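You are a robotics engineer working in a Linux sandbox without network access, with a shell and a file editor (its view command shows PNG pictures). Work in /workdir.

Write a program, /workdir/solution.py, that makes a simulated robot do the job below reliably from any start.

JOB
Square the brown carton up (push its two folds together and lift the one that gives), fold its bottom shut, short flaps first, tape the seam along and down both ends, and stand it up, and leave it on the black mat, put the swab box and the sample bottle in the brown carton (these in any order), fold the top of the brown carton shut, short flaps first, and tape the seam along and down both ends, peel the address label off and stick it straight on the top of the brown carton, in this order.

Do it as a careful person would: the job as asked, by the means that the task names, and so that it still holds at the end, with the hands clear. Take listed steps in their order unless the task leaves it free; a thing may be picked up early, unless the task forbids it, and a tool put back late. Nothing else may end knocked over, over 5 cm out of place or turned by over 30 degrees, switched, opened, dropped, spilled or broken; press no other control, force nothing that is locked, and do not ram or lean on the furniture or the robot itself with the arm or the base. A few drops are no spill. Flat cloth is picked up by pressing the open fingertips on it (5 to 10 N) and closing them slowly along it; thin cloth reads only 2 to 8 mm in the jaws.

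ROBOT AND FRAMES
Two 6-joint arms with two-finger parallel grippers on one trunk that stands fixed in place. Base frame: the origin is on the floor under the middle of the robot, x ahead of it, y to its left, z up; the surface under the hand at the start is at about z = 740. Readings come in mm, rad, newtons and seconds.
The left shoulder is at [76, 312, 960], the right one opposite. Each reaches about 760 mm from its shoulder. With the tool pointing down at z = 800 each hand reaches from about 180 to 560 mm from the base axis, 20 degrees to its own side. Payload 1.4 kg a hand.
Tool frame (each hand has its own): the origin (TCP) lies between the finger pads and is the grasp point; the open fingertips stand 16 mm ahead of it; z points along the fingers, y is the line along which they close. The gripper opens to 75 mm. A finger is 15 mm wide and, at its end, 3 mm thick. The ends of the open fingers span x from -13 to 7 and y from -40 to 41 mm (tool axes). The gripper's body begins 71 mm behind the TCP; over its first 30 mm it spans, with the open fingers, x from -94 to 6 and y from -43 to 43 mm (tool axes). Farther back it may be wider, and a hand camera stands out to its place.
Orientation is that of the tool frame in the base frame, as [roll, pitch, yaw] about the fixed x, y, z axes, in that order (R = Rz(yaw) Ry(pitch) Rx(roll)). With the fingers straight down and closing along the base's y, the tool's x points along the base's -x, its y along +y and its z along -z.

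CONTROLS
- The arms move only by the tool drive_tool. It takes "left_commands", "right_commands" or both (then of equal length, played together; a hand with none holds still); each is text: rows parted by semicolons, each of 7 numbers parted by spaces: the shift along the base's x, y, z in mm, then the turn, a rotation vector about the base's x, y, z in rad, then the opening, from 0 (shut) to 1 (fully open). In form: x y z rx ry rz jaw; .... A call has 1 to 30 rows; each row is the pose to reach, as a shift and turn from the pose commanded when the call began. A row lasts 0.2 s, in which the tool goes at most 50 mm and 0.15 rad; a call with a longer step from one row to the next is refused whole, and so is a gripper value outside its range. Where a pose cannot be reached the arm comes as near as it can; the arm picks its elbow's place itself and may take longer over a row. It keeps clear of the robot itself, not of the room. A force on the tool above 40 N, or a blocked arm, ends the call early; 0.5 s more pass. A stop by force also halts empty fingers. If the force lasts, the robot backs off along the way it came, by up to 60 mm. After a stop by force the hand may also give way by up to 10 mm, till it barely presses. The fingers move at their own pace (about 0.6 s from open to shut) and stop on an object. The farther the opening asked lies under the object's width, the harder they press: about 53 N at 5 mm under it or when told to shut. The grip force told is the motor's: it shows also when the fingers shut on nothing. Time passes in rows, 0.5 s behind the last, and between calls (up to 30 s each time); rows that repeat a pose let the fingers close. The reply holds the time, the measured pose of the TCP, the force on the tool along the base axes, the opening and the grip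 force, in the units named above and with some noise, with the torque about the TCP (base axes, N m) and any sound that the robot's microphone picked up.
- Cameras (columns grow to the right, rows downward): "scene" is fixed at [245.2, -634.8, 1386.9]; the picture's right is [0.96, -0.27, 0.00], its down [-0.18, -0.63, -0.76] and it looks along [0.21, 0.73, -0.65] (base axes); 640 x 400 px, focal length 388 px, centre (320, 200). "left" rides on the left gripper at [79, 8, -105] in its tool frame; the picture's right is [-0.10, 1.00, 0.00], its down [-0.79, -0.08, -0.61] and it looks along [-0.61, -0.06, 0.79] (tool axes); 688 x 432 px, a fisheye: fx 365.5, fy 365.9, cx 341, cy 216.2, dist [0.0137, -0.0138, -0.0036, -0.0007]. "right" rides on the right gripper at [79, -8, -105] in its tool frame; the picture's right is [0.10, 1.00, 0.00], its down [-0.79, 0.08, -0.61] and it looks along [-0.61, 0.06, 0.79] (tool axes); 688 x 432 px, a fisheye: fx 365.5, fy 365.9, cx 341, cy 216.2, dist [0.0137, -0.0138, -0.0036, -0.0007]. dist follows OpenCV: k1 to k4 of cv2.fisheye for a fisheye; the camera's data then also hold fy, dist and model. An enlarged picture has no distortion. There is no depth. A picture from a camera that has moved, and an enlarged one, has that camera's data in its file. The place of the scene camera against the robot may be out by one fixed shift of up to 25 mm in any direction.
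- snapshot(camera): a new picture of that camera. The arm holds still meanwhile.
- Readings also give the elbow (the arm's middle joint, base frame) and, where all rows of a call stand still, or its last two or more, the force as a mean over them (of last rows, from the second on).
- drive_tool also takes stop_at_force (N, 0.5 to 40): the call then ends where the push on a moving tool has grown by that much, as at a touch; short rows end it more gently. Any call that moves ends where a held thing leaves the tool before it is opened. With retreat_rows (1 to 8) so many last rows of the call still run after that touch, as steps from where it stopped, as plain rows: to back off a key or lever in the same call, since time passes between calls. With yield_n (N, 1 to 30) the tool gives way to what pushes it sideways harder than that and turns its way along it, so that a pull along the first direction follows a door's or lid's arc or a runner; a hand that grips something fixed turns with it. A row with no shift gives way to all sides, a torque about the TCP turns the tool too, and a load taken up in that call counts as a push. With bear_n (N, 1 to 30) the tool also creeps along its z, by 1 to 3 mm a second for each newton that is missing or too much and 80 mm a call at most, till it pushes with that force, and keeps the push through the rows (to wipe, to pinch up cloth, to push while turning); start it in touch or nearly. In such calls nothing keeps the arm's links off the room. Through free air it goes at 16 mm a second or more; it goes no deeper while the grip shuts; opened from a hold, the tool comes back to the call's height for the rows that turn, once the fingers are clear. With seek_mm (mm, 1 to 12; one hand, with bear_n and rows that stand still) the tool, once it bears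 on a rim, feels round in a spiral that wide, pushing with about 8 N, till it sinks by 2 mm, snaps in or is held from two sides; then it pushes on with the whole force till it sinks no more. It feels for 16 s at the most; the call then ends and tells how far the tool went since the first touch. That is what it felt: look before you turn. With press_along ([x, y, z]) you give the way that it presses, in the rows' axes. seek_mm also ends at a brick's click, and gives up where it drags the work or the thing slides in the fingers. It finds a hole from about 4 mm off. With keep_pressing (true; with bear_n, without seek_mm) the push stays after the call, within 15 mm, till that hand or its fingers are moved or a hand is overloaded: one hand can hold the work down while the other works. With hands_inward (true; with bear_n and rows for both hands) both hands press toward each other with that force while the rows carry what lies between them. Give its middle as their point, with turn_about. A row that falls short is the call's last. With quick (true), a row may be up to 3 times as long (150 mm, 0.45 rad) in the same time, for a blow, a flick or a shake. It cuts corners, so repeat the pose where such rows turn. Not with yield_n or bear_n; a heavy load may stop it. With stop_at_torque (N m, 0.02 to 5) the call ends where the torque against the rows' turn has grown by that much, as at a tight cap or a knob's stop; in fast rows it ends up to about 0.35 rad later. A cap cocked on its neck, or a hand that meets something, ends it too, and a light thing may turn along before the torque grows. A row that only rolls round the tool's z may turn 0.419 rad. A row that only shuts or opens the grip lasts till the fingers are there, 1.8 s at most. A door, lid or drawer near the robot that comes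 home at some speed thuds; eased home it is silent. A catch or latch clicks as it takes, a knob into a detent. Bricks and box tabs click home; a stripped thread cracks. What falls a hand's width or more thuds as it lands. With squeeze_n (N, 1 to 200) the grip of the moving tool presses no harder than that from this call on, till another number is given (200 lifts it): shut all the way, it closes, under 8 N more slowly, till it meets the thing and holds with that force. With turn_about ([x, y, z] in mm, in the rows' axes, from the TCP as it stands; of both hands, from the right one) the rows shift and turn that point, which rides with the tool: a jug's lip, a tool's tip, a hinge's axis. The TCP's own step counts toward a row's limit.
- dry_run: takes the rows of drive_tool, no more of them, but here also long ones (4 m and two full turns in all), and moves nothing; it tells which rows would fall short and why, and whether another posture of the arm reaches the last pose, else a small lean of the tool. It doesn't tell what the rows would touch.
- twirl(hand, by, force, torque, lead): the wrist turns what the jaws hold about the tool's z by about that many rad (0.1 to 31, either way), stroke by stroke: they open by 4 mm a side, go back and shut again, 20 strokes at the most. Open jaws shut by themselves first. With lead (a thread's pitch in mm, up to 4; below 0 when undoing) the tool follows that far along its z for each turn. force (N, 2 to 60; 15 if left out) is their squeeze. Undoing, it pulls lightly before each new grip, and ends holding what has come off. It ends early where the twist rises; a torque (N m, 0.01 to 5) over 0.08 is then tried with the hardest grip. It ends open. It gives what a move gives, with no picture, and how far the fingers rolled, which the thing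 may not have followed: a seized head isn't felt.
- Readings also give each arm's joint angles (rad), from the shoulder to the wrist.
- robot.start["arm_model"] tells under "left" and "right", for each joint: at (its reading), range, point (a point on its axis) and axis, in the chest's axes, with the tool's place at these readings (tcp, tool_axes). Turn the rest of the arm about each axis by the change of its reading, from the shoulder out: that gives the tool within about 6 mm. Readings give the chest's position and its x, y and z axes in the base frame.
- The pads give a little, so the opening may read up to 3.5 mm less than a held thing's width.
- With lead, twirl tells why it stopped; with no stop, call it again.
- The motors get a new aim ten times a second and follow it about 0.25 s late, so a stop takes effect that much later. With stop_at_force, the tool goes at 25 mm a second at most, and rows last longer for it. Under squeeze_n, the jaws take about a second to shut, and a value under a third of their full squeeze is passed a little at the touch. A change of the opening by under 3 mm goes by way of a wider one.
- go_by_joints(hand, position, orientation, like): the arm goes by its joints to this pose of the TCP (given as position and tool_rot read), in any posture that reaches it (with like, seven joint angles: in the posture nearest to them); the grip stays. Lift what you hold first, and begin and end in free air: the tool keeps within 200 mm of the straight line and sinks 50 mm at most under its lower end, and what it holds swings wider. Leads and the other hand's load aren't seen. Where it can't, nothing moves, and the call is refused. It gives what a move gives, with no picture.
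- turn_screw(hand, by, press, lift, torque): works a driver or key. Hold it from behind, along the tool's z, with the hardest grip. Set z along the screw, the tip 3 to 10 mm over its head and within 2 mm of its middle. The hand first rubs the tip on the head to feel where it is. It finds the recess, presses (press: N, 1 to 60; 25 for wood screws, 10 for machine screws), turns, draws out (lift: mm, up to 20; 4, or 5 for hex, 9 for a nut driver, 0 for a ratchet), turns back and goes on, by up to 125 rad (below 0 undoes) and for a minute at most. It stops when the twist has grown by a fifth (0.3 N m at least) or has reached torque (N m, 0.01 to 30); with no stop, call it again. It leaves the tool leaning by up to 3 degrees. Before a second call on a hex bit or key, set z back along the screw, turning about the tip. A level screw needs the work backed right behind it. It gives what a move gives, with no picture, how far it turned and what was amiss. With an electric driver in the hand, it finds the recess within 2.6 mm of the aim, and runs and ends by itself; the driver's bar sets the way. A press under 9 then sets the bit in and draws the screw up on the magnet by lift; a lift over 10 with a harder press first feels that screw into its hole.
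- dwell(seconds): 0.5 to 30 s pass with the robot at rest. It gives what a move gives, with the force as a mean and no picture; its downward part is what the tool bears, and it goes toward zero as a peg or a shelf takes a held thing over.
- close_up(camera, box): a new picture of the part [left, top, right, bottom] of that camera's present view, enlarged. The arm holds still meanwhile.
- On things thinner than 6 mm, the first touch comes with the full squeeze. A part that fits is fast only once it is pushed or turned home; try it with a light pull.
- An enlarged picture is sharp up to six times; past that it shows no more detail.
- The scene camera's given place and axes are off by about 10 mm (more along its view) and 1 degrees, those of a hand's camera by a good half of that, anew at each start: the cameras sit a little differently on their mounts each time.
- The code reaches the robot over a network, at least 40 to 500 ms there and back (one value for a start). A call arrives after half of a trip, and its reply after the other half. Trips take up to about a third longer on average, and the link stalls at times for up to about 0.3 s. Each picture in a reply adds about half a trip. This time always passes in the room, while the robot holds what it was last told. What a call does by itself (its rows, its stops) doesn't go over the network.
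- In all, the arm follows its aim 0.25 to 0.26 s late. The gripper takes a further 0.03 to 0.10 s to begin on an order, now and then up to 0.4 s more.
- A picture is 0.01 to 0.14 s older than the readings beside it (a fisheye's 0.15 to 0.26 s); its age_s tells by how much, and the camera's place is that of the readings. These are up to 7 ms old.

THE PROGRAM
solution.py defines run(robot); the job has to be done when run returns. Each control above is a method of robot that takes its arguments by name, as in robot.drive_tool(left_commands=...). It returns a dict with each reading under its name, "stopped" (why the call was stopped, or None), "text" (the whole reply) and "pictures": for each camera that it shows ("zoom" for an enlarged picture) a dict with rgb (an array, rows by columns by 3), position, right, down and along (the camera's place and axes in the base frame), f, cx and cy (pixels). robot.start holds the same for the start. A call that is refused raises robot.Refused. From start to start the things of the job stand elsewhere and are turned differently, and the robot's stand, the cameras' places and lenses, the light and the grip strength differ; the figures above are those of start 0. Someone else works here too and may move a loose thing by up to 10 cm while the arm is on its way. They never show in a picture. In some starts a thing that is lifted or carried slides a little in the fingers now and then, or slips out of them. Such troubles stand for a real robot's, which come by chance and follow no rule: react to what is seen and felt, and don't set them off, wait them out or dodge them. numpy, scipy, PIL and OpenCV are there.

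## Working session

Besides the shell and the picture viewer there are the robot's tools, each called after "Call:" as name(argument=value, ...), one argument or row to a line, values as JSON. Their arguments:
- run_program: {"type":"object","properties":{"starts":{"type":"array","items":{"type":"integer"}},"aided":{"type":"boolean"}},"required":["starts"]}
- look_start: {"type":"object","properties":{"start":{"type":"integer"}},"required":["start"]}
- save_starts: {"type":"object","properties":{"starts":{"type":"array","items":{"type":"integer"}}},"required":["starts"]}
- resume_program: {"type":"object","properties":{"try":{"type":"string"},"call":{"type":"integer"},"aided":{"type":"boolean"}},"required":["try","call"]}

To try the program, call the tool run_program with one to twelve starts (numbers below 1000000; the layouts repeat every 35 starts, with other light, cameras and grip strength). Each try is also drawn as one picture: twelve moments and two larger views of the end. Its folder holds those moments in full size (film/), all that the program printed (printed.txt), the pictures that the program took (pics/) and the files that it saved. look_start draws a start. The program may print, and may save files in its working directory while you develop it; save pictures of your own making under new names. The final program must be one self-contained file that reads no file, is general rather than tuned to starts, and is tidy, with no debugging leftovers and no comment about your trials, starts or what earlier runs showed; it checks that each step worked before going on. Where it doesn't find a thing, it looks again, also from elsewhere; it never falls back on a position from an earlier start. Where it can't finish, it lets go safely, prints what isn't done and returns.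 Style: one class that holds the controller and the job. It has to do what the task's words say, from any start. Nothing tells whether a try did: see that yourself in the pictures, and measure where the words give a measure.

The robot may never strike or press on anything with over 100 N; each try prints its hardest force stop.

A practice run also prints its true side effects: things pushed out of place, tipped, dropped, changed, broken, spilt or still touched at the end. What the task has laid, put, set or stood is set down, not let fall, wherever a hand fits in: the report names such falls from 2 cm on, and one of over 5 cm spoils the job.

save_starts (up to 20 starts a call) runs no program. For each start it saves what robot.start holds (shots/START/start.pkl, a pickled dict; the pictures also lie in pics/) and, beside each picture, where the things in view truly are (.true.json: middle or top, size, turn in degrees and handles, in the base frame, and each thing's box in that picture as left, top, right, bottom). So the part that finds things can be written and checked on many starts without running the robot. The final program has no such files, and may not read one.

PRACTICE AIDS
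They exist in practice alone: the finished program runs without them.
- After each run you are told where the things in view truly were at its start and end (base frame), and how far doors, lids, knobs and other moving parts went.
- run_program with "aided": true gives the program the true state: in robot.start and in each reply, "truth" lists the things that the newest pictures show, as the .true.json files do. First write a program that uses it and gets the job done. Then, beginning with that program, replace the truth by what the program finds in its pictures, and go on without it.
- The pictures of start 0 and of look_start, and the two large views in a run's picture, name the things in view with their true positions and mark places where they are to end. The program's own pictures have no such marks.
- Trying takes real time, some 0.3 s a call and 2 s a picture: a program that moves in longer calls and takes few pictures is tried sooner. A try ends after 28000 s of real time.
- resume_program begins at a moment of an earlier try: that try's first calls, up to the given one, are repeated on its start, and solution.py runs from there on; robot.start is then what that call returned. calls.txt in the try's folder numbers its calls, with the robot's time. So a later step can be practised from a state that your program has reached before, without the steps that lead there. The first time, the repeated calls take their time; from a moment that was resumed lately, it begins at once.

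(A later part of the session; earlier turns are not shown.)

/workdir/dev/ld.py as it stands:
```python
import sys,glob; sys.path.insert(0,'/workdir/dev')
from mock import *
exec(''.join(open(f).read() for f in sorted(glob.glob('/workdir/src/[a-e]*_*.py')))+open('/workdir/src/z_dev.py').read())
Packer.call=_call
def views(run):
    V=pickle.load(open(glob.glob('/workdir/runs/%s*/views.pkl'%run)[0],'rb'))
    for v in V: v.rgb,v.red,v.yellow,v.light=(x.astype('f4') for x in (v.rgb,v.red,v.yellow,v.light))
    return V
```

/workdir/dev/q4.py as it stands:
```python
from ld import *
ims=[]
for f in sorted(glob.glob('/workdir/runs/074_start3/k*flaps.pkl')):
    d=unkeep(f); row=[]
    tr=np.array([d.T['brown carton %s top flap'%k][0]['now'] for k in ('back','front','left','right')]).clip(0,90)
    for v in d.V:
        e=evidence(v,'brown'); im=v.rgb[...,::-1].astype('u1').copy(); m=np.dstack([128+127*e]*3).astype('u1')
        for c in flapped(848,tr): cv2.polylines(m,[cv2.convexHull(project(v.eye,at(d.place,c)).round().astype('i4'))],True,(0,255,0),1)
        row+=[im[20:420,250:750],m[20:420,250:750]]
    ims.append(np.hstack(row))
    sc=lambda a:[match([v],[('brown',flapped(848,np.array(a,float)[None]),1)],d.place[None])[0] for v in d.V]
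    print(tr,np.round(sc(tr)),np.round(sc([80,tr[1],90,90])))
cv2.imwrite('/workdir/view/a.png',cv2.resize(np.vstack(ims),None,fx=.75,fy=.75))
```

Call:
resume_program(
  try="072_start3",
  call=240,
  aided=true,
)

```text
start 3: the program ran to its end; ended at 858 s after 160 calls; force stops 0; side effects: none; picture: runs/075_start3/film.png
truly, at the start (base frame, mm): brown carton middle [380.0, 70.0, 744.0], turned -90.0 degrees; black mat top [385.0, 0.0, 742.0], turned -90.0 degrees; swab box middle [307.0, 259.0, 760.0], turned 50.0 degrees; brown carton inside top [335.0, 70.0, 815.0], turned -90.0 degrees; sample bottle middle [425.0, 329.0, 777.0], turned 29.0 degrees; address label middle [540.0, 275.0, 815.0], turned -90.0 degrees; brown carton back bottom flap middle [294.0, -70.0, 753.0], turned to 0.0 degrees (shut 90.0, open 0.0); brown carton front bottom flap middle [294.0, 70.0, 744.0], turned to 0.0 degrees (shut 90.0, open 0.0); brown carton right bottom flap middle [298.0, -100.0, 746.0], turned to -0.0 degrees (shut 90.0, open 0.0); brown carton left bottom flap middle [298.0, 100.0, 750.0], turned to 0.0 degrees (shut 90.0, open 0.0); brown carton back wall middle [380.0, -70.0, 753.0], turned to 178.0 degrees (shut 90.0, open 0.0); brown carton right wall middle [380.0, -100.0, 746.0], turned to 2.0 degrees (shut 90.0, open 0.0); brown carton left wall middle [380.0, 100.0, 750.0], turned to 2.0 degrees (shut 90.0, open 0.0); brown carton back top flap middle [466.0, -70.0, 753.0], turned to 0.0 degrees (shut 90.0, open 0.0); brown carton left top flap middle [462.0, 100.0, 750.0], turned to 0.0 degrees (shut 90.0, open 0.0); brown carton right top flap middle [462.0, -100.0, 746.0], turned to -0.0 degrees (shut 90.0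, open 0.0)
truly, at the end (base frame, mm): brown carton middle [503.0, -65.0, 794.0], turned -86.0 degrees; address label middle [540.0, 275.0, 815.0], turned -90.0 degrees; red tape gun middle [415.0, -293.0, 769.0], turned 12.0 degrees; green tea towel middle [358.0, -476.0, 757.0]; brown carton right wall middle [439.0, -175.0, 794.0], turned to 87.2 degrees (shut 90.0, open 0.0); brown carton right top flap middle [435.0, -139.0, 841.0], turned to 90.2 degrees (shut 90.0, open 0.0); brown carton back wall middle [361.0, -81.0, 794.0], turned to 92.8 degrees (shut 90.0, open 0.0); brown carton back top flap middle [396.0, -79.0, 845.0], turned to 90.4 degrees (shut 90.0, open 0.0); brown carton front top flap middle [468.0, -68.0, 845.0], turned to 90.2 degrees (shut 90.0, open 0.0); brown carton left top flap middle [429.0, -7.0, 841.0], turned to 90.2 degrees (shut 90.0, open 0.0); red cloth middle [327.0, -662.0, 757.0]; blue cloth middle [484.0, -639.0, 757.0]; brown carton left wall middle [425.0, 28.0, 794.0], turned to 87.2 degrees (shut 90.0, open 0.0); short divider middle [583.0, -620.0, 771.0], turned -90.0 degrees; divider stand middle [605.0, -620.0, 751.0], turned -90.0 degrees; label feeder middle [566.0, 275.0, 777.0], turned -90.0 degrees
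truly, parts that move: brown carton back bottom flap turns from 90 (shut) to 0 (open) degrees: 0 at the start, 0 to 90 on the way, 90 at the end; brown carton front bottom flap turns from 90 (shut) to 0 (open) degrees: 0 at the start, 0 to 90.2 on the way, 90 at the end; brown carton right bottom flap turns from 90 (shut) to 0 (open) degrees: -0 at the start, -0 to 89.9 on the way, 89.7 at the end; brown carton left bottom flap turns from 90 (shut) to 0 (open) degrees: 0 at the start, 0 to 89.9 on the way, 89.7 at the end; brown carton back wall turns from 90 (shut) to 0 (open) degrees: 178 at the start, 92.8 to 178 on the way, 92.8 at the end; brown carton right wall turns from 90 (shut) to 0 (open) degrees: 2 at the start, 2 to 87.2 on the way, 87.2 at the end; brown carton left wall turns from 90 (shut) to 0 (open) degrees: 2 at the start, 2 to 87.3 on the way, 87.2 at the end; brown carton back top flap turns from 90 (shut) to 0 (open) degrees: 0 at the start, 0 to 90.4 on the way, 90.4 at the end
```

```bash
cd /workdir && N=90 W=200 ./logs
```

```text
== 075_start3
251 carry None l(446 57 858) F(0 1 -1) r(484 -205 859) F(0 -1 0) C=[529 -61 794] y-81 LW=87 
255 see tall (460 -73 9) (66) (0.9 0.9) C=[529 -61 794] y-81 LW=87 
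255 plan 8 (15)
259 fold 0 (2.2 1.9) (2.0 2.0) l(409 23 901) F(-1 0 0) r(443 -181 900) F(2 -1 0) C=[529 -60 794] y-81 LW=87 
260 fold 30 (28 28) (1.7 1.7) l(414 -0.9 895) F(-2 5 3) r(439 -158 893) F(4 -4 2) C=[529 -60 794] y-81 LT=21 LW=87 RT=26
261 fold 56 (54 54) (2.0 2.1) l(418 -22 880) F(-2 3 3) r(435 -139 878) F(3 -3 3) C=[529 -60 794] y-81 LT=48 LW=87 RT=52
262 fold 82 (79 81) (2.2 2.4) l(421 -34 858) F(-5 3 3) r(433 -128 856) F(4 -1 3) C=[529 -60 794] y-81 LT=74 LW=87 RT=78
263 fold 107 (103 106) (2.6 2.5) l(422 -34 834) F(1 -1 3) r(433 -129 833) F(-1 -1 4) C=[529 -60 794] y-81 LT=100 LW=87 RT=102
264 fold 131 (129 131) (3 2.7) l(420 -23 812) F(-1 0 2) r(436 -138 812) F(0 0 4) C=[529 -60 794] y-81 LT=127 LW=87 RT=126
265 fold 154 (141 155) (3 2.7) l(418 -15 804) F(-1 -2 9) r(439 -154 797) F(2 2 3) C=[529 -60 794] y-81 LT=136 LW=87 RT=149
266 fold 154 (142 155) (5 2.6) l(417 -14 803) F(2 -6 11) r(439 -154 797) F(2 2 2) C=[529 -60 794] y-81 LT=136 LW=87 RT=149
267 fold 154 (142 155) (6 2.4) l(417 -14 803) F(0 -4 10) r(439 -154 797) F(-2 1 2) C=[529 -60 794] y-81 LT=136 LW=87 RT=149
269 off l(417 -13 926) F(-2 1 -1) r(441 -155 927) F(0 0 -2) C=[526 -53 794] y-81 LT=82 LW=87 RT=90
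273 flaps (458 -67 11) (4 0.0 44 78) C=[526 -52 794] y-81 LT=82 LW=87 RT=90
273 plan right (51 29 29 4) 16
277 brace (-2.2 2.0 -4) l(396 -11 841) F(-2 1 1) r(545 0.7 946) F(-4 -1 0) C=[526 -52 794] y-81 LT=89 LW=87 RT=90
279 fold 0 (-1.6) (2.0) l(394 -12 841) F(-1 1 1) r(524 -2.3 902) F(5 1 1) C=[525 -52 797] y-81 t91 FT=6 LT=90 LW=87 RT=90
280 fold 16 (9) (2.2) l(393 -13 841) F(-3 0 1) r(514 -6 902) F(6 1 2) C=[523 -54 799] y-82 t92 FT=12 LT=91 LW=87 RT=90
281 fold 27 (21) (3) l(393 -13 841) F(-2 0 2) r(504 -7 898) F(6 1 3) C=[523 -55 799] y-82 t92 FT=21 LT=91 LW=87 RT=90
282 fold 39 (34) (4) l(391 -13 840) F(-1 0 1) r(495 -11 891) F(7 1 3) C=[520 -58 795] y-83 FT=28 LT=91 LW=87 RT=90
283 fold 52 (39) (5) l(391 -13 840) F(-1 0 2) r(491 -11 888) F(6 -1 7) C=[519 -58 794] y-83 FT=31 LT=91 LW=87 RT=90
284 fold 57 (51) (7) l(391 -13 840) F(-1 0 1) r(484 -13 880) F(5 2 5) C=[519 -58 795] y-83 FT=43 LT=91 LW=87 RT=90
285 fold 69 (71) (8) l(391 -13 840) F(-2 0 1) r(474 -16 866) F(4 1 6) C=[519 -58 794] y-83 FT=67 LT=91 LW=87 RT=90
286 fold 89 (92) (8) l(391 -13 840) F(-2 -1 2) r(465 -17 849) F(1 -1 10) C=[519 -58 794] y-83 FT=90 LT=91 LW=87 RT=90
293 flaps (450 -74 6) (1.1 83 90 58) C=[519 -58 794] y-83 FT=52 LT=91 LW=87 RT=90
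293 plan right (14 13 38 -66) 17
293 plan left (14 41 36 -25) 16
297 held (12 7 11) l(351 -69 946) F(0 1 0) r(475 -63 840) F(0 1 24) C=[519 -58 794] y-83 FT=90 LT=90 LW=87 RT=90
299 fold 0 (2.1) (2.0) l(375 -67 901) F(-4 1 0) r(475 -63 840) F(1 1 23) C=[519 -58 794] y-83 BT=5 FT=90 LT=90 LW=87 RT=90
300 fold 20 (13) (1.7) l(385 -68 898) F(-7 2 3) r(476 -63 840) F(1 1 24) C=[519 -58 794] y-83 BT=14 FT=90 LT=90 LW=87 RT=90
301 fold 31 (20) (2.8) l(391 -68 893) F(-8 0 2) r(476 -63 840) F(1 0 24) C=[519 -58 794] y-83 BT=20 FT=90 LT=90 LW=87 RT=90
302 fold 38 (31) (4) l(398 -67 889) F(-8 1 3) r(476 -63 840) F(0 0 24) C=[519 -58 794] y-83 BT=30 FT=90 LT=90 LW=87 RT=90
303 fold 49 (45) (6) l(407 -65 881) F(-7 -1 3) r(476 -63 840) F(1 0 25) C=[519 -58 794] y-83 BT=42 FT=90 LT=90 LW=87 RT=90
304 fold 63 (63) (6) l(416 -64 870) F(-6 0 4) r(476 -63 840) F(0 1 24) C=[519 -58 794] y-83 BT=59 FT=90 LT=90 LW=87 RT=90
305 fold 81 (83) (6) l(421 -64 855) F(-3 1 7) r(476 -63 840) F(1 0 24) C=[519 -58 794] y-83 BT=79 FT=90 LT=90 LW=87 RT=90
306 fold 90 (91) (6) l(424 -64 849) F(-2 0 7) r(475 -63 840) F(1 0 25) C=[519 -58 794] y-83 BT=88 FT=90 LT=90 LW=87 RT=90
308 off l(426 -62 931) F(-1 2 -1) r(476 -63 932) F(-3 -1 -1) C=[512 -67 794] y-86 BT=52 FT=53 LT=88 LW=87 RT=90
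312 flaps (442 -77 3) (83 30 75 86) C=[512 -67 794] y-86 BT=52 FT=53 LT=88 LW=87 RT=90
312 plan left (25 40 35 -0.7) 27
312 plan right (25 18 41 -21) 16
316 held (-1.6 -14 14) l(403 -40 836) F(-1 0 22) r(539 -47 946) F(-2 0 -1) C=[512 -67 794] y-86 BT=90 FT=53 LT=90 LW=87 RT=90
318 fold 0 (8) (2.0) l(403 -40 836) F(0 0 21) r(508 -48 897) F(-4 -1 -1) C=[512 -67 794] y-86 BT=90 FT=53 LT=90 LW=87 RT=90
319 fold 26 (30) (0.8) l(403 -40 836) F(0 1 22) r(489 -50 895) F(3 0 0) C=[512 -67 794] y-86 BT=90 FT=53 LT=90 LW=87 RT=90
320 fold 48 (49) (0.3) l(403 -40 836) F(0 -1 22) r(474 -50 885) F(3 0 0) C=[512 -67 794] y-86 BT=90 FT=53 LT=90 LW=87 RT=90
321 fold 67 (61) (0.1) l(403 -40 836) F(-1 0 22) r(469 -48 874) F(1 -1 2) C=[512 -67 794] y-86 BT=90 FT=63 LT=90 LW=87 RT=90
322 fold 79 (75) (0.9) l(403 -40 836) F(-1 0 22) r(464 -48 863) F(0 0 2) C=[512 -67 794] y-86 BT=90 FT=76 LT=90 LW=87 RT=90
323 fold 90 (85) (1.6) l(403 -40 836) F(-1 0 22) r(463 -49 854) F(1 0 5) C=[512 -67 794] y-86 BT=90 FT=86 LT=90 LW=87 RT=90
324 fold 90 (87) (2.3) l(403 -40 836) F(0 0 22) r(463 -49 853) F(1 1 4) C=[512 -67 794] y-86 BT=90 FT=87 LT=90 LW=87 RT=90
326 off l(404 -39 931) F(0 -1 -1) r(463 -50 931) F(-2 -1 -1) C=[511 -66 794] y-86 BT=53 FT=53 LT=88 LW=87 RT=90
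330 flaps (440 -77 2.3) (74 87 90 90) C=[511 -66 794] y-86 BT=53 FT=53 LT=88 LW=87 RT=90
DONE 9 fold the top call 330 time 708.8
333 locate gun (305 -233 -70) (2.7 1.0 0.4) 0.8 1.0 C=[511 -66 794] y-86 BT=53 FT=53 LT=88 LW=87 RT=90
335 locate gun (306 -234 -69) (0.9 -0.5 0.3) 0.8 1.0 C=[511 -66 794] y-86 BT=53 FT=53 LT=88 LW=87 RT=90
337 grip gun 22 l(237 334 982) F(-1 0 0) r(272 -194 750) F(0 0 1) C=[511 -66 794] y-86 BT=53 FT=53 LT=88 LW=87 RT=90
344 hold (2.3 -1.0 6) l(438 -76 842) F(-1 1 23) r(470 -342 950) F(0 0 -3) C=[511 -66 794] y-86 BT=90 FT=90 LT=90 LW=87 RT=90
345 roll -136 792 62 (0.2 -1.7 -0.2) (0.2 0.1)  l(438 -76 842) F(0 0 22) r(470 -330 945) F(0 1 0) C=[511 -66 794] y-86 BT=90 FT=90 LT=90 LW=87 RT=90
346 roll -136 792 62 (-0.8 -0.6 0.4) (0.1 0.1)  l(438 -76 842) F(0 0 23) r(471 -331 944) F(-2 1 -2) C=[511 -66 794] y-86 BT=90 FT=90 LT=90 LW=87 RT=90
347 roll -116 792 62 (-2.6 -6 -7) (-0.3 0.4) heard: rip l(438 -76 842) F(-1 2 21) r(470 -311 948) F(1 -5 -2) C=[511 -66 794] y-86 BT=90 FT=90 LT=90 LW=87 RT=90
348 roll -116 812 62 (-2.9 -6 -6) (-0.4 0.9) heard: rip l(438 -76 842) F(0 0 22) r(469 -311 967) F(2 -6 -6) C=[511 -66 794] y-86 BT=90 FT=90 LT=90 LW=87 RT=90
349 roll -116 835 62 (-3 -6 -4) (-0.3 1.5) heard: rip l(438 -76 842) F(0 1 21) r(468 -311 988) F(0 -6 -6) C=[511 -66 794] y-86 BT=90 FT=90 LT=90 LW=87 RT=90
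350 roll -118 848 62 (1.9 2.4 10) (-0.4 0.1)  l(438 -76 842) F(-1 0 21) r(466 -316 991) F(0 1 -5) C=[511 -66 794] y-86 BT=90 FT=90 LT=90 LW=87 RT=90
351 roll -118 870 62 (-0.1 0.6 5) (0.0 0.1)  l(438 -76 842) F(0 0 21) r(469 -314 1018) F(-1 0 -6) C=[511 -66 794] y-86 BT=90 FT=90 LT=90 LW=87 RT=90
352 roll -90 870 62 (-0.8 -1.1 0.9) (0.3 0.4)  l(438 -76 842) F(-1 0 21) r(468 -284 1022) F(2 0 -5) C=[511 -66 794] y-86 BT=90 FT=90 LT=90 LW=87 RT=90
353 roll -88 860 62 (0.2 4 5) (0.5 0.3) heard: rip l(438 -76 842) F(-1 0 23) r(468 -284 1011) F(-1 1 -1) C=[511 -66 794] y-86 BT=90 FT=90 LT=90 LW=87 RT=90
354 roll -58 860 62 (4 -0.8 6) (0.8 -0.3) heard: rip l(438 -76 842) F(0 0 21) r(465 -251 1009) F(0 -1 2) C=[511 -66 794] y-86 BT=90 FT=90 LT=90 LW=87 RT=90
357 roll -28 860 75 (2.8 -8 5) (1.2 -0.5) heard: rip l(254 395 1016) F(0 0 1) r(465 -180 1030) F(1 0 1) C=[511 -66 794] y-86 BT=90 FT=90 LT=90 LW=87 RT=90
358 roll 1.5 860 90 (-4 -7 5) (1.1 -0.1) heard: rip l(254 395 1016) F(1 1 1) r(466 -106 1046) F(-2 -1 2) C=[511 -66 794] y-86 BT=90 FT=90 LT=90 LW=87 RT=90
359 roll 32 860 105 (-7 -10 4) (1.2 0.3) heard: rip l(254 395 1016) F(-1 1 1) r(464 -28 1051) F(0 0 2) C=[511 -66 794] y-86 BT=90 FT=90 LT=90 LW=87 RT=90
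360 roll 62 860 120 (-8 -7 4) (1.1 0.6) heard: rip l(254 395 1016) F(0 0 1) r(460 45 1044) F(-1 -2 2) C=[511 -66 794] y-86 BT=90 FT=90 LT=90 LW=87 RT=90
361 roll 92 860 130 (-7 -3.0 3) (1.2 0.8) heard: rip l(254 395 1016) F(1 0 0) r(456 102 1033) F(-2 -3 2) C=[511 -66 794] y-86 BT=90 FT=90 LT=90 LW=87 RT=90
362 roll 94 866 135 (-1.2 19 -4) (0.4 0.0)  l(254 395 1016) F(0 1 1) r(452 111 1029) F(-2 -2 -4) C=[511 -66 794] y-86 BT=90 FT=90 LT=90 LW=87 RT=90
363 roll 126 866 140 (-2.6 6 -0.8) (0.0 0.1)  l(254 395 1016) F(1 0 0) r(452 168 1015) F(0 -4 -4) C=[511 -66 794] y-86 BT=90 FT=90 LT=90 LW=87 RT=90
364 roll 126 838 165 (-2.0 -0.1 -0.2) (0.2 0.2)  l(254 395 1016) F(0 0 0) r(449 226 920) F(-1 -5 -2) C=[511 -66 794] y-86 BT=90 FT=90 LT=90 LW=87 RT=90
364 plan 165 (0.1 -0.2 -40 35 -0.4) 52
367 hold (6 -5 6) l(435 -72 842) F(0 1 22) r(449 226 920) F(0 -3 -3) C=[511 -66 794] y-86 BT=90 FT=90 LT=90 LW=87 RT=90
368 roll 116 835 165 (5 3 6) (-1.2 -0.3) heard: rip l(435 -72 842) F(-1 1 23) r(447 211 912) F(0 7 -6) C=[511 -66 794] y-86 BT=90 FT=90 LT=90 LW=87 RT=90
369 roll 116 820 165 (1.9 3 0.0) (-1.2 -0.1)  l(435 -72 842) F(0 1 21) r(450 211 904) F(-3 0 -3) C=[511 -66 794] y-86 BT=90 FT=90 LT=90 LW=87 RT=90
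370 roll 116 803 165 (-0.5 2.5 0.9) (-1.0 -0.1) heard: rip l(435 -72 842) F(0 0 21) r(452 212 887) F(2 13 -7) C=[511 -66 794] y-86 BT=90 FT=90 LT=90 LW=87 RT=90
371 roll 130 803 165 (-2.7 1.2 -6) (-0.5 0.2)  l(435 -72 842) F(-2 0 22) r(451 229 890) F(-3 -10 -1) C=[511 -66 794] y-86 BT=90 FT=90 LT=90 LW=87 RT=90
   [374] heard: snap
380 put gun (302 -234 -70) l(254 393 1018) F(1 0 1) r(270 -194 820) F(0 1 -2) C=[511 -66 794] y-86 BT=90 FT=90 LT=90 LW=87 RT=90
384 flaps (442 -73 4) (69 82 90 53) C=[511 -66 794] y-86 BT=90 FT=90 LT=90 LW=87 RT=90
DONE 10 tape the top call 384 time 827.4
387 locate gun (305 -234 -70) (2.2 0.5 0.5) 0.9 0.8 C=[511 -66 794] y-86 BT=90 FT=90 LT=90 LW=87 RT=90
389 locate gun (306 -233 -69) (1.4 0.4 0.6) 1.0 0.8 C=[511 -66 794] y-86 BT=90 FT=90 LT=90 LW=87 RT=90
392 grip gun 22 l(236 334 981) F(1 0 0) r(262 -169 749) F(-2 -2 1) C=[511 -66 794] y-86 BT=90 FT=90 LT=90 LW=87 RT=90
399 put gun (422 -294 12) l(236 334 981) F(1 0 0) r(351 -326 819) F(0 0 -2) C=[511 -66 794] y-86 BT=90 FT=90 LT=90 RT=90
400 locate gun (426 -291 13) (4 3.0 1.4) 0.9 0.9 C=[511 -66 794] y-86 BT=90 FT=90 LT=90 LW=87 RT=90
DONE 11 put the tape gun back call 400 time 857.5
calls 400 cpu 14 time 857.5
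```

```bash
cd /workdir && sed -i 's/074_start3/075_start3/; s/\[80,tr\[1\],90,90\]/[0,tr[1],90,90])),np.round(sc([80,tr[1],90,90])),np.round(sc([tr[0],80,90,90]/' dev/q4.py && sed -i 's/for f in sorted(glob.glob(\(.*\))):/for f in sorted(glob.glob(\1))[1:]:/; s/fx=.75,fy=.75/fx=.7,fy=.7/' dev/q4.py && cd dev && python3 q4.py
```

```text
[ 0.4 52.6 90.  90. ] [33137. 23844.] [33130. 23861.] [29015. 23631.] [32932. 23881.]
[52.4 53.2 88.7 90. ] [22912. 28012.] [21842. 27468.] [22769. 27999.] [22818. 27727.]
[53.2 53.2 88.7 90. ] [25305. 35740.] [23327. 35417.] [25141. 35671.] [25032. 35734.]
[90. 90. 90. 90.] [15749. 29729.] [13917. 25964.] [15856. 29415.] [15554. 29738.]
```

View /workdir/view/a.png

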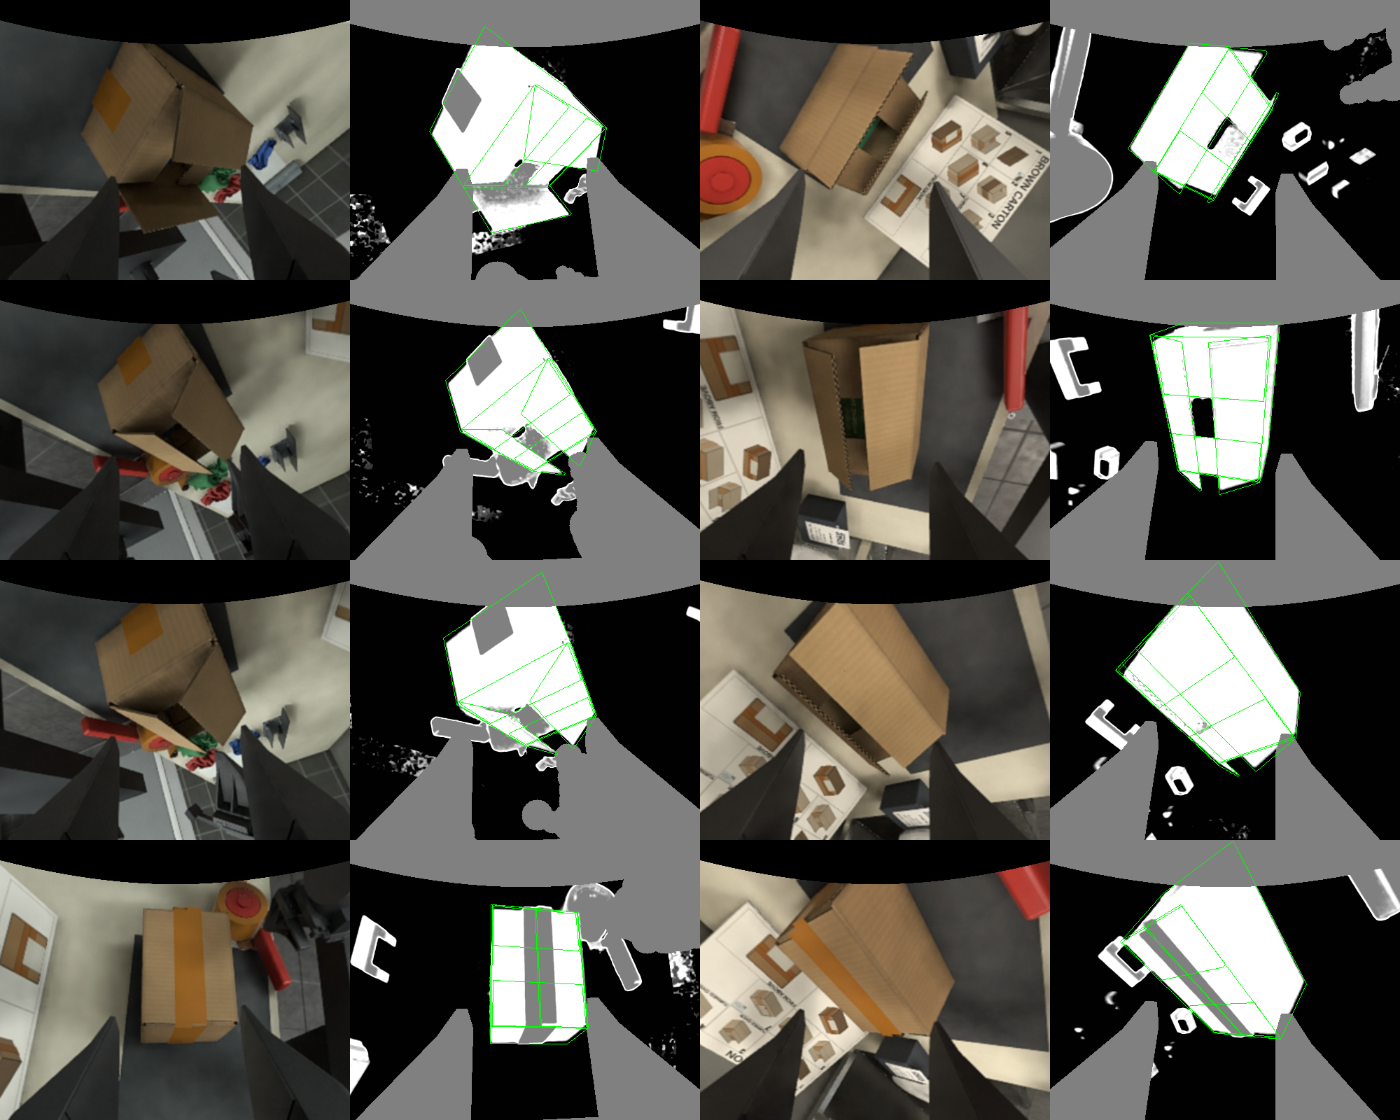

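```bash
cd /workdir && ls runs/048_start3 runs/049_start3 dev | tr '\n' ' '; for r in 048 049; do echo; echo "== $r"; sed -n '/^def run/,$p' runs/${r}_start3/solution.py 2>/dev/null | head -50; done; cat runs/049_start3/log.txt | cut -c1-200 | head -40
```

```text
dev: __pycache__ cal1.py cal2.py fitk.py geo.py hold1.py hold2.py lay.py ld.py lib.py mock.py mont.py p1.py p2.py p3.py p4.py q1.py q2.py q3.py q4.py q5.py reach.py rect.py s1.py s2.py s3.py s4.py s5.py s6.py s7.py s8.py sheet.py shots.py sub.py t1.py t2.py t3.py t4.py t5.py t6.py vis.py  runs/048_start3: calls.txt film film.png gripped.pkl log.txt peeled.pkl pics printed.txt solution.py  runs/049_start3: calls.txt film film.png free.pkl laid.pkl log.txt pics printed.txt solution.py 
== 048
def run(robot):
    tolog()
    d=Dev(robot,'/workdir/runs/045_start3/gundown.pkl')
    def mv(w,n=2,**k):
        p,R,j=w; b=np.zeros(3); B=np.eye(3)
        for i in range(n):
            d.go(left=(p+b,B@R,j),hold=1,**k); pp,RR=d.pose('left'); b=b+(p-pp)*.8; B=rv(.8*logR(R@RR.T))@B
    def lb(t):
        c=d.T['address label']; print(t,d.n,tipof(d,'left'),d.F('left'),d.r['left_width'],c['centre'],c['size'],c['yaw'],c['tilt'],c['foot_top_z'],'address label' in d.seen)
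    d.go(right=(A(230,-420,950),DOWN,0))
    R=ry(-48)@DOWN@rz(-90); E=A(483,275,815)
    d.go(left=[pol(0,300,1000,35,.4),tip(E+A(-30,0,120),R,.4),tip(E+A(-20,0,20),R,.4)])
    mv(tip(E+A(-15,0,0),R,.4),v=10); lb('pre'); d.snap('left')
    mv(tip(E+A(17,0,0),R,.4),v=6); lb('in'); d.zoomat(E+A(30,0,10),70)
    d.go(left=(None,None,0),hold=5); lb('shut'); d.zoomat(E+A(30,0,10),70); d.save('gripped')
    for s in (20,45,70,95,130):
        d.go(left=tip(E+A(17+.5*s,0,.87*s),R,0),v=6,hold=1); lb(s)
        if s in(45,95): d.zoomat(E+A(50,0,40),100)
    d.snap('left'); d.save('peeled')

== 049
def run(robot):
    tolog()
    d=Dev(robot,'/workdir/runs/048_start3/peeled.pkl')
    def mv(h,w,n=2,**k):
        p,R,j=w; b=np.zeros(3); B=np.eye(3)
        for i in range(n):
            d.go(**{h:(p+b,B@R,j)},hold=1,**k); pp,RR=d.pose(h); b=b+(p-pp)*.8; B=rv(.8*logR(R@RR.T))@B
    def lb(t):
        c=d.T['address label']; print(t,d.n,tipof(d,'left'),d.F('left'),d.r['left_width'],c['centre'],c['yaw'],c['tilt'],c['foot_top_z'],'address label' in d.seen, d.T['brown carton']['centre'])
    RL=lambda t: rz(-90)@ry(-t)@DOWN@rz(-90)
    C=A(411,-43,916); Y=A(0,1,0)
    d.go(left=[tip(A(470,250,980),rz(-20)@ry(-55)@DOWN@rz(-90)),tip(A(430,120,1010),rz(-70)@ry(-60)@DOWN@rz(-90)),tip(C+A(0,15,85),RL(62))],hold=1); lb('over')
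    d.go(right=lookat(d,'right',C+A(0,0,20),A(250,-130,990))); d.snap('right')
    mv('left',tip(C+A(0,17,64),RL(62)),v=10); lb('near')
    for y,z in((19,50),(26,35),(33,20),(36,8)):
        d.go(left=tip(C+A(0,y,z),RL(62)),v=5,hold=2); lb(z)
        if z in(35,8): d.snap('right')
    d.save('laid')
    RR=rx(25)@DOWN
    d.go(right=[tip(C+A(0,-70,70),RR,0),tip(C+A(0,-35,15),RR,0)]); d.go(right=[tip(C+A(0,-35,0),RR,0),d.push('right',tip(C+A(0,-35,0),RR,0),(0,0,-10))],v=5,hold=3); lb('pressed')
    d.go(left=(None,None,.12),hold=3); lb('open'); d.snap('left')
    for y,z in((50,10),(65,12),(85,15),(110,30)):
        d.go(left=tip(C+A(0,y,z),RL(62)),v=4,hold=1); lb(y)
    d.snap('left'); d.save('free')
    d.go(left=tip(C+A(-30,230,60),RL(55)))
    d.go(right=[d.push('right',tip(C+A(0,y,0),RR,0),(0,1,-8)) for y in(-10,20,50)],v=6,hold=2); lb('wiped'); d.snap('left')
    d.go(right=tip(C+A(0,-50,80),RR,0)); lb('end'); d.snap('left')
over 187 [407.4 -26.4 999.5] [ 0.1 -0.8 -0.7] 0.3 [404.0, -67.0, 966.0] -178.0 43 [929.0, 1003.0] True [339.0, -42.0, 863.0]
near 191 [411.3 -25.7 980. ] [-2.   1.1 -0.6] 0.3 [409.0, -68.0, 950.0] -178.0 39 [915.0, 984.0] True [339.0, -42.0, 863.0]
50 192 [408.8 -22.3 965.4] [-0.2  0.6  1. ] 0.3 [406.0, -70.0, 942.0] -178.0 29 [915.0, 969.0] True [339.0, -42.0, 863.0]
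35 193 [409.  -15.7 949.6] [ 0.1 -0.5  0.5] 0.3 [406.0, -66.0, 935.0] -178.0 19 [915.0, 954.0] True [339.0, -42.0, 863.0]
20 195 [409.4  -8.7 934.7] [-1.6  0.1  0.4] 0.3 [406.0, -60.0, 927.0] -178.0 5 [915.0, 939.0] True [339.0, -42.0, 863.0]
8 196 [408.6  -6.7 929.5] [-0.6 -0.5  3.3] 0.3 [405.0, -58.0, 925.0] -178.0 2 [915.0, 934.0] True [339.0, -42.0, 863.0]
SAVED laid call 197
pressed 199 [408.6  -6.7 929.4] [-1.7  1.4  3.1] 0.3 [405.0, -58.0, 925.0] -178.0 2 [915.0, 934.0] True [339.0, -42.0, 863.0]
open 200 [408.7  -5.9 925.6] [-1.2  0.   0.5] 8.1 [405.0, -57.0, 921.0] -178.0 2 [915.0, 926.0] True [339.0, -42.0, 863.0]
50 202 [409.8   7.4 923.7] [ 2.1 -0.7 -1.2] 8.1 [405.0, -56.0, 916.0] -178.0 2 [915.0, 917.0] True [339.0, -42.0, 863.0]
65 203 [410.1  23.5 924.9] [ 1.  -0.2 -1. ] 8.1 [405.0, -56.0, 916.0] -178.0 2 [915.0, 917.0] True [339.0, -42.0, 863.0]
85 204 [409.2  43.2 929. ] [-0.7 -0.4 -0.2] 8.1 [405.0, -56.0, 916.0] -178.0 2 [915.0, 917.0] True [339.0, -42.0, 863.0]
110 205 [409.2  68.5 942.8] [ 0.6 -0.4 -1.6] 8.1 [405.0, -56.0, 916.0] -178.0 2 [915.0, 917.0] True [339.0, -42.0, 863.0]
SAVED free call 206
wiped 208 [378.4 187.3 974.1] [-0.6  0.4 -0.2] 8.1 [403.0, 26.0, 916.0] -178.0 2 [915.0, 917.0] True [337.0, 40.0, 863.0]
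end 210 [378.4 187.3 974.1] [-0.2 -0.9 -0.9] 8.1 [403.0, 25.0, 916.0] -178.0 2 [915.0, 917.0] True [337.0, 39.0, 863.0]
```

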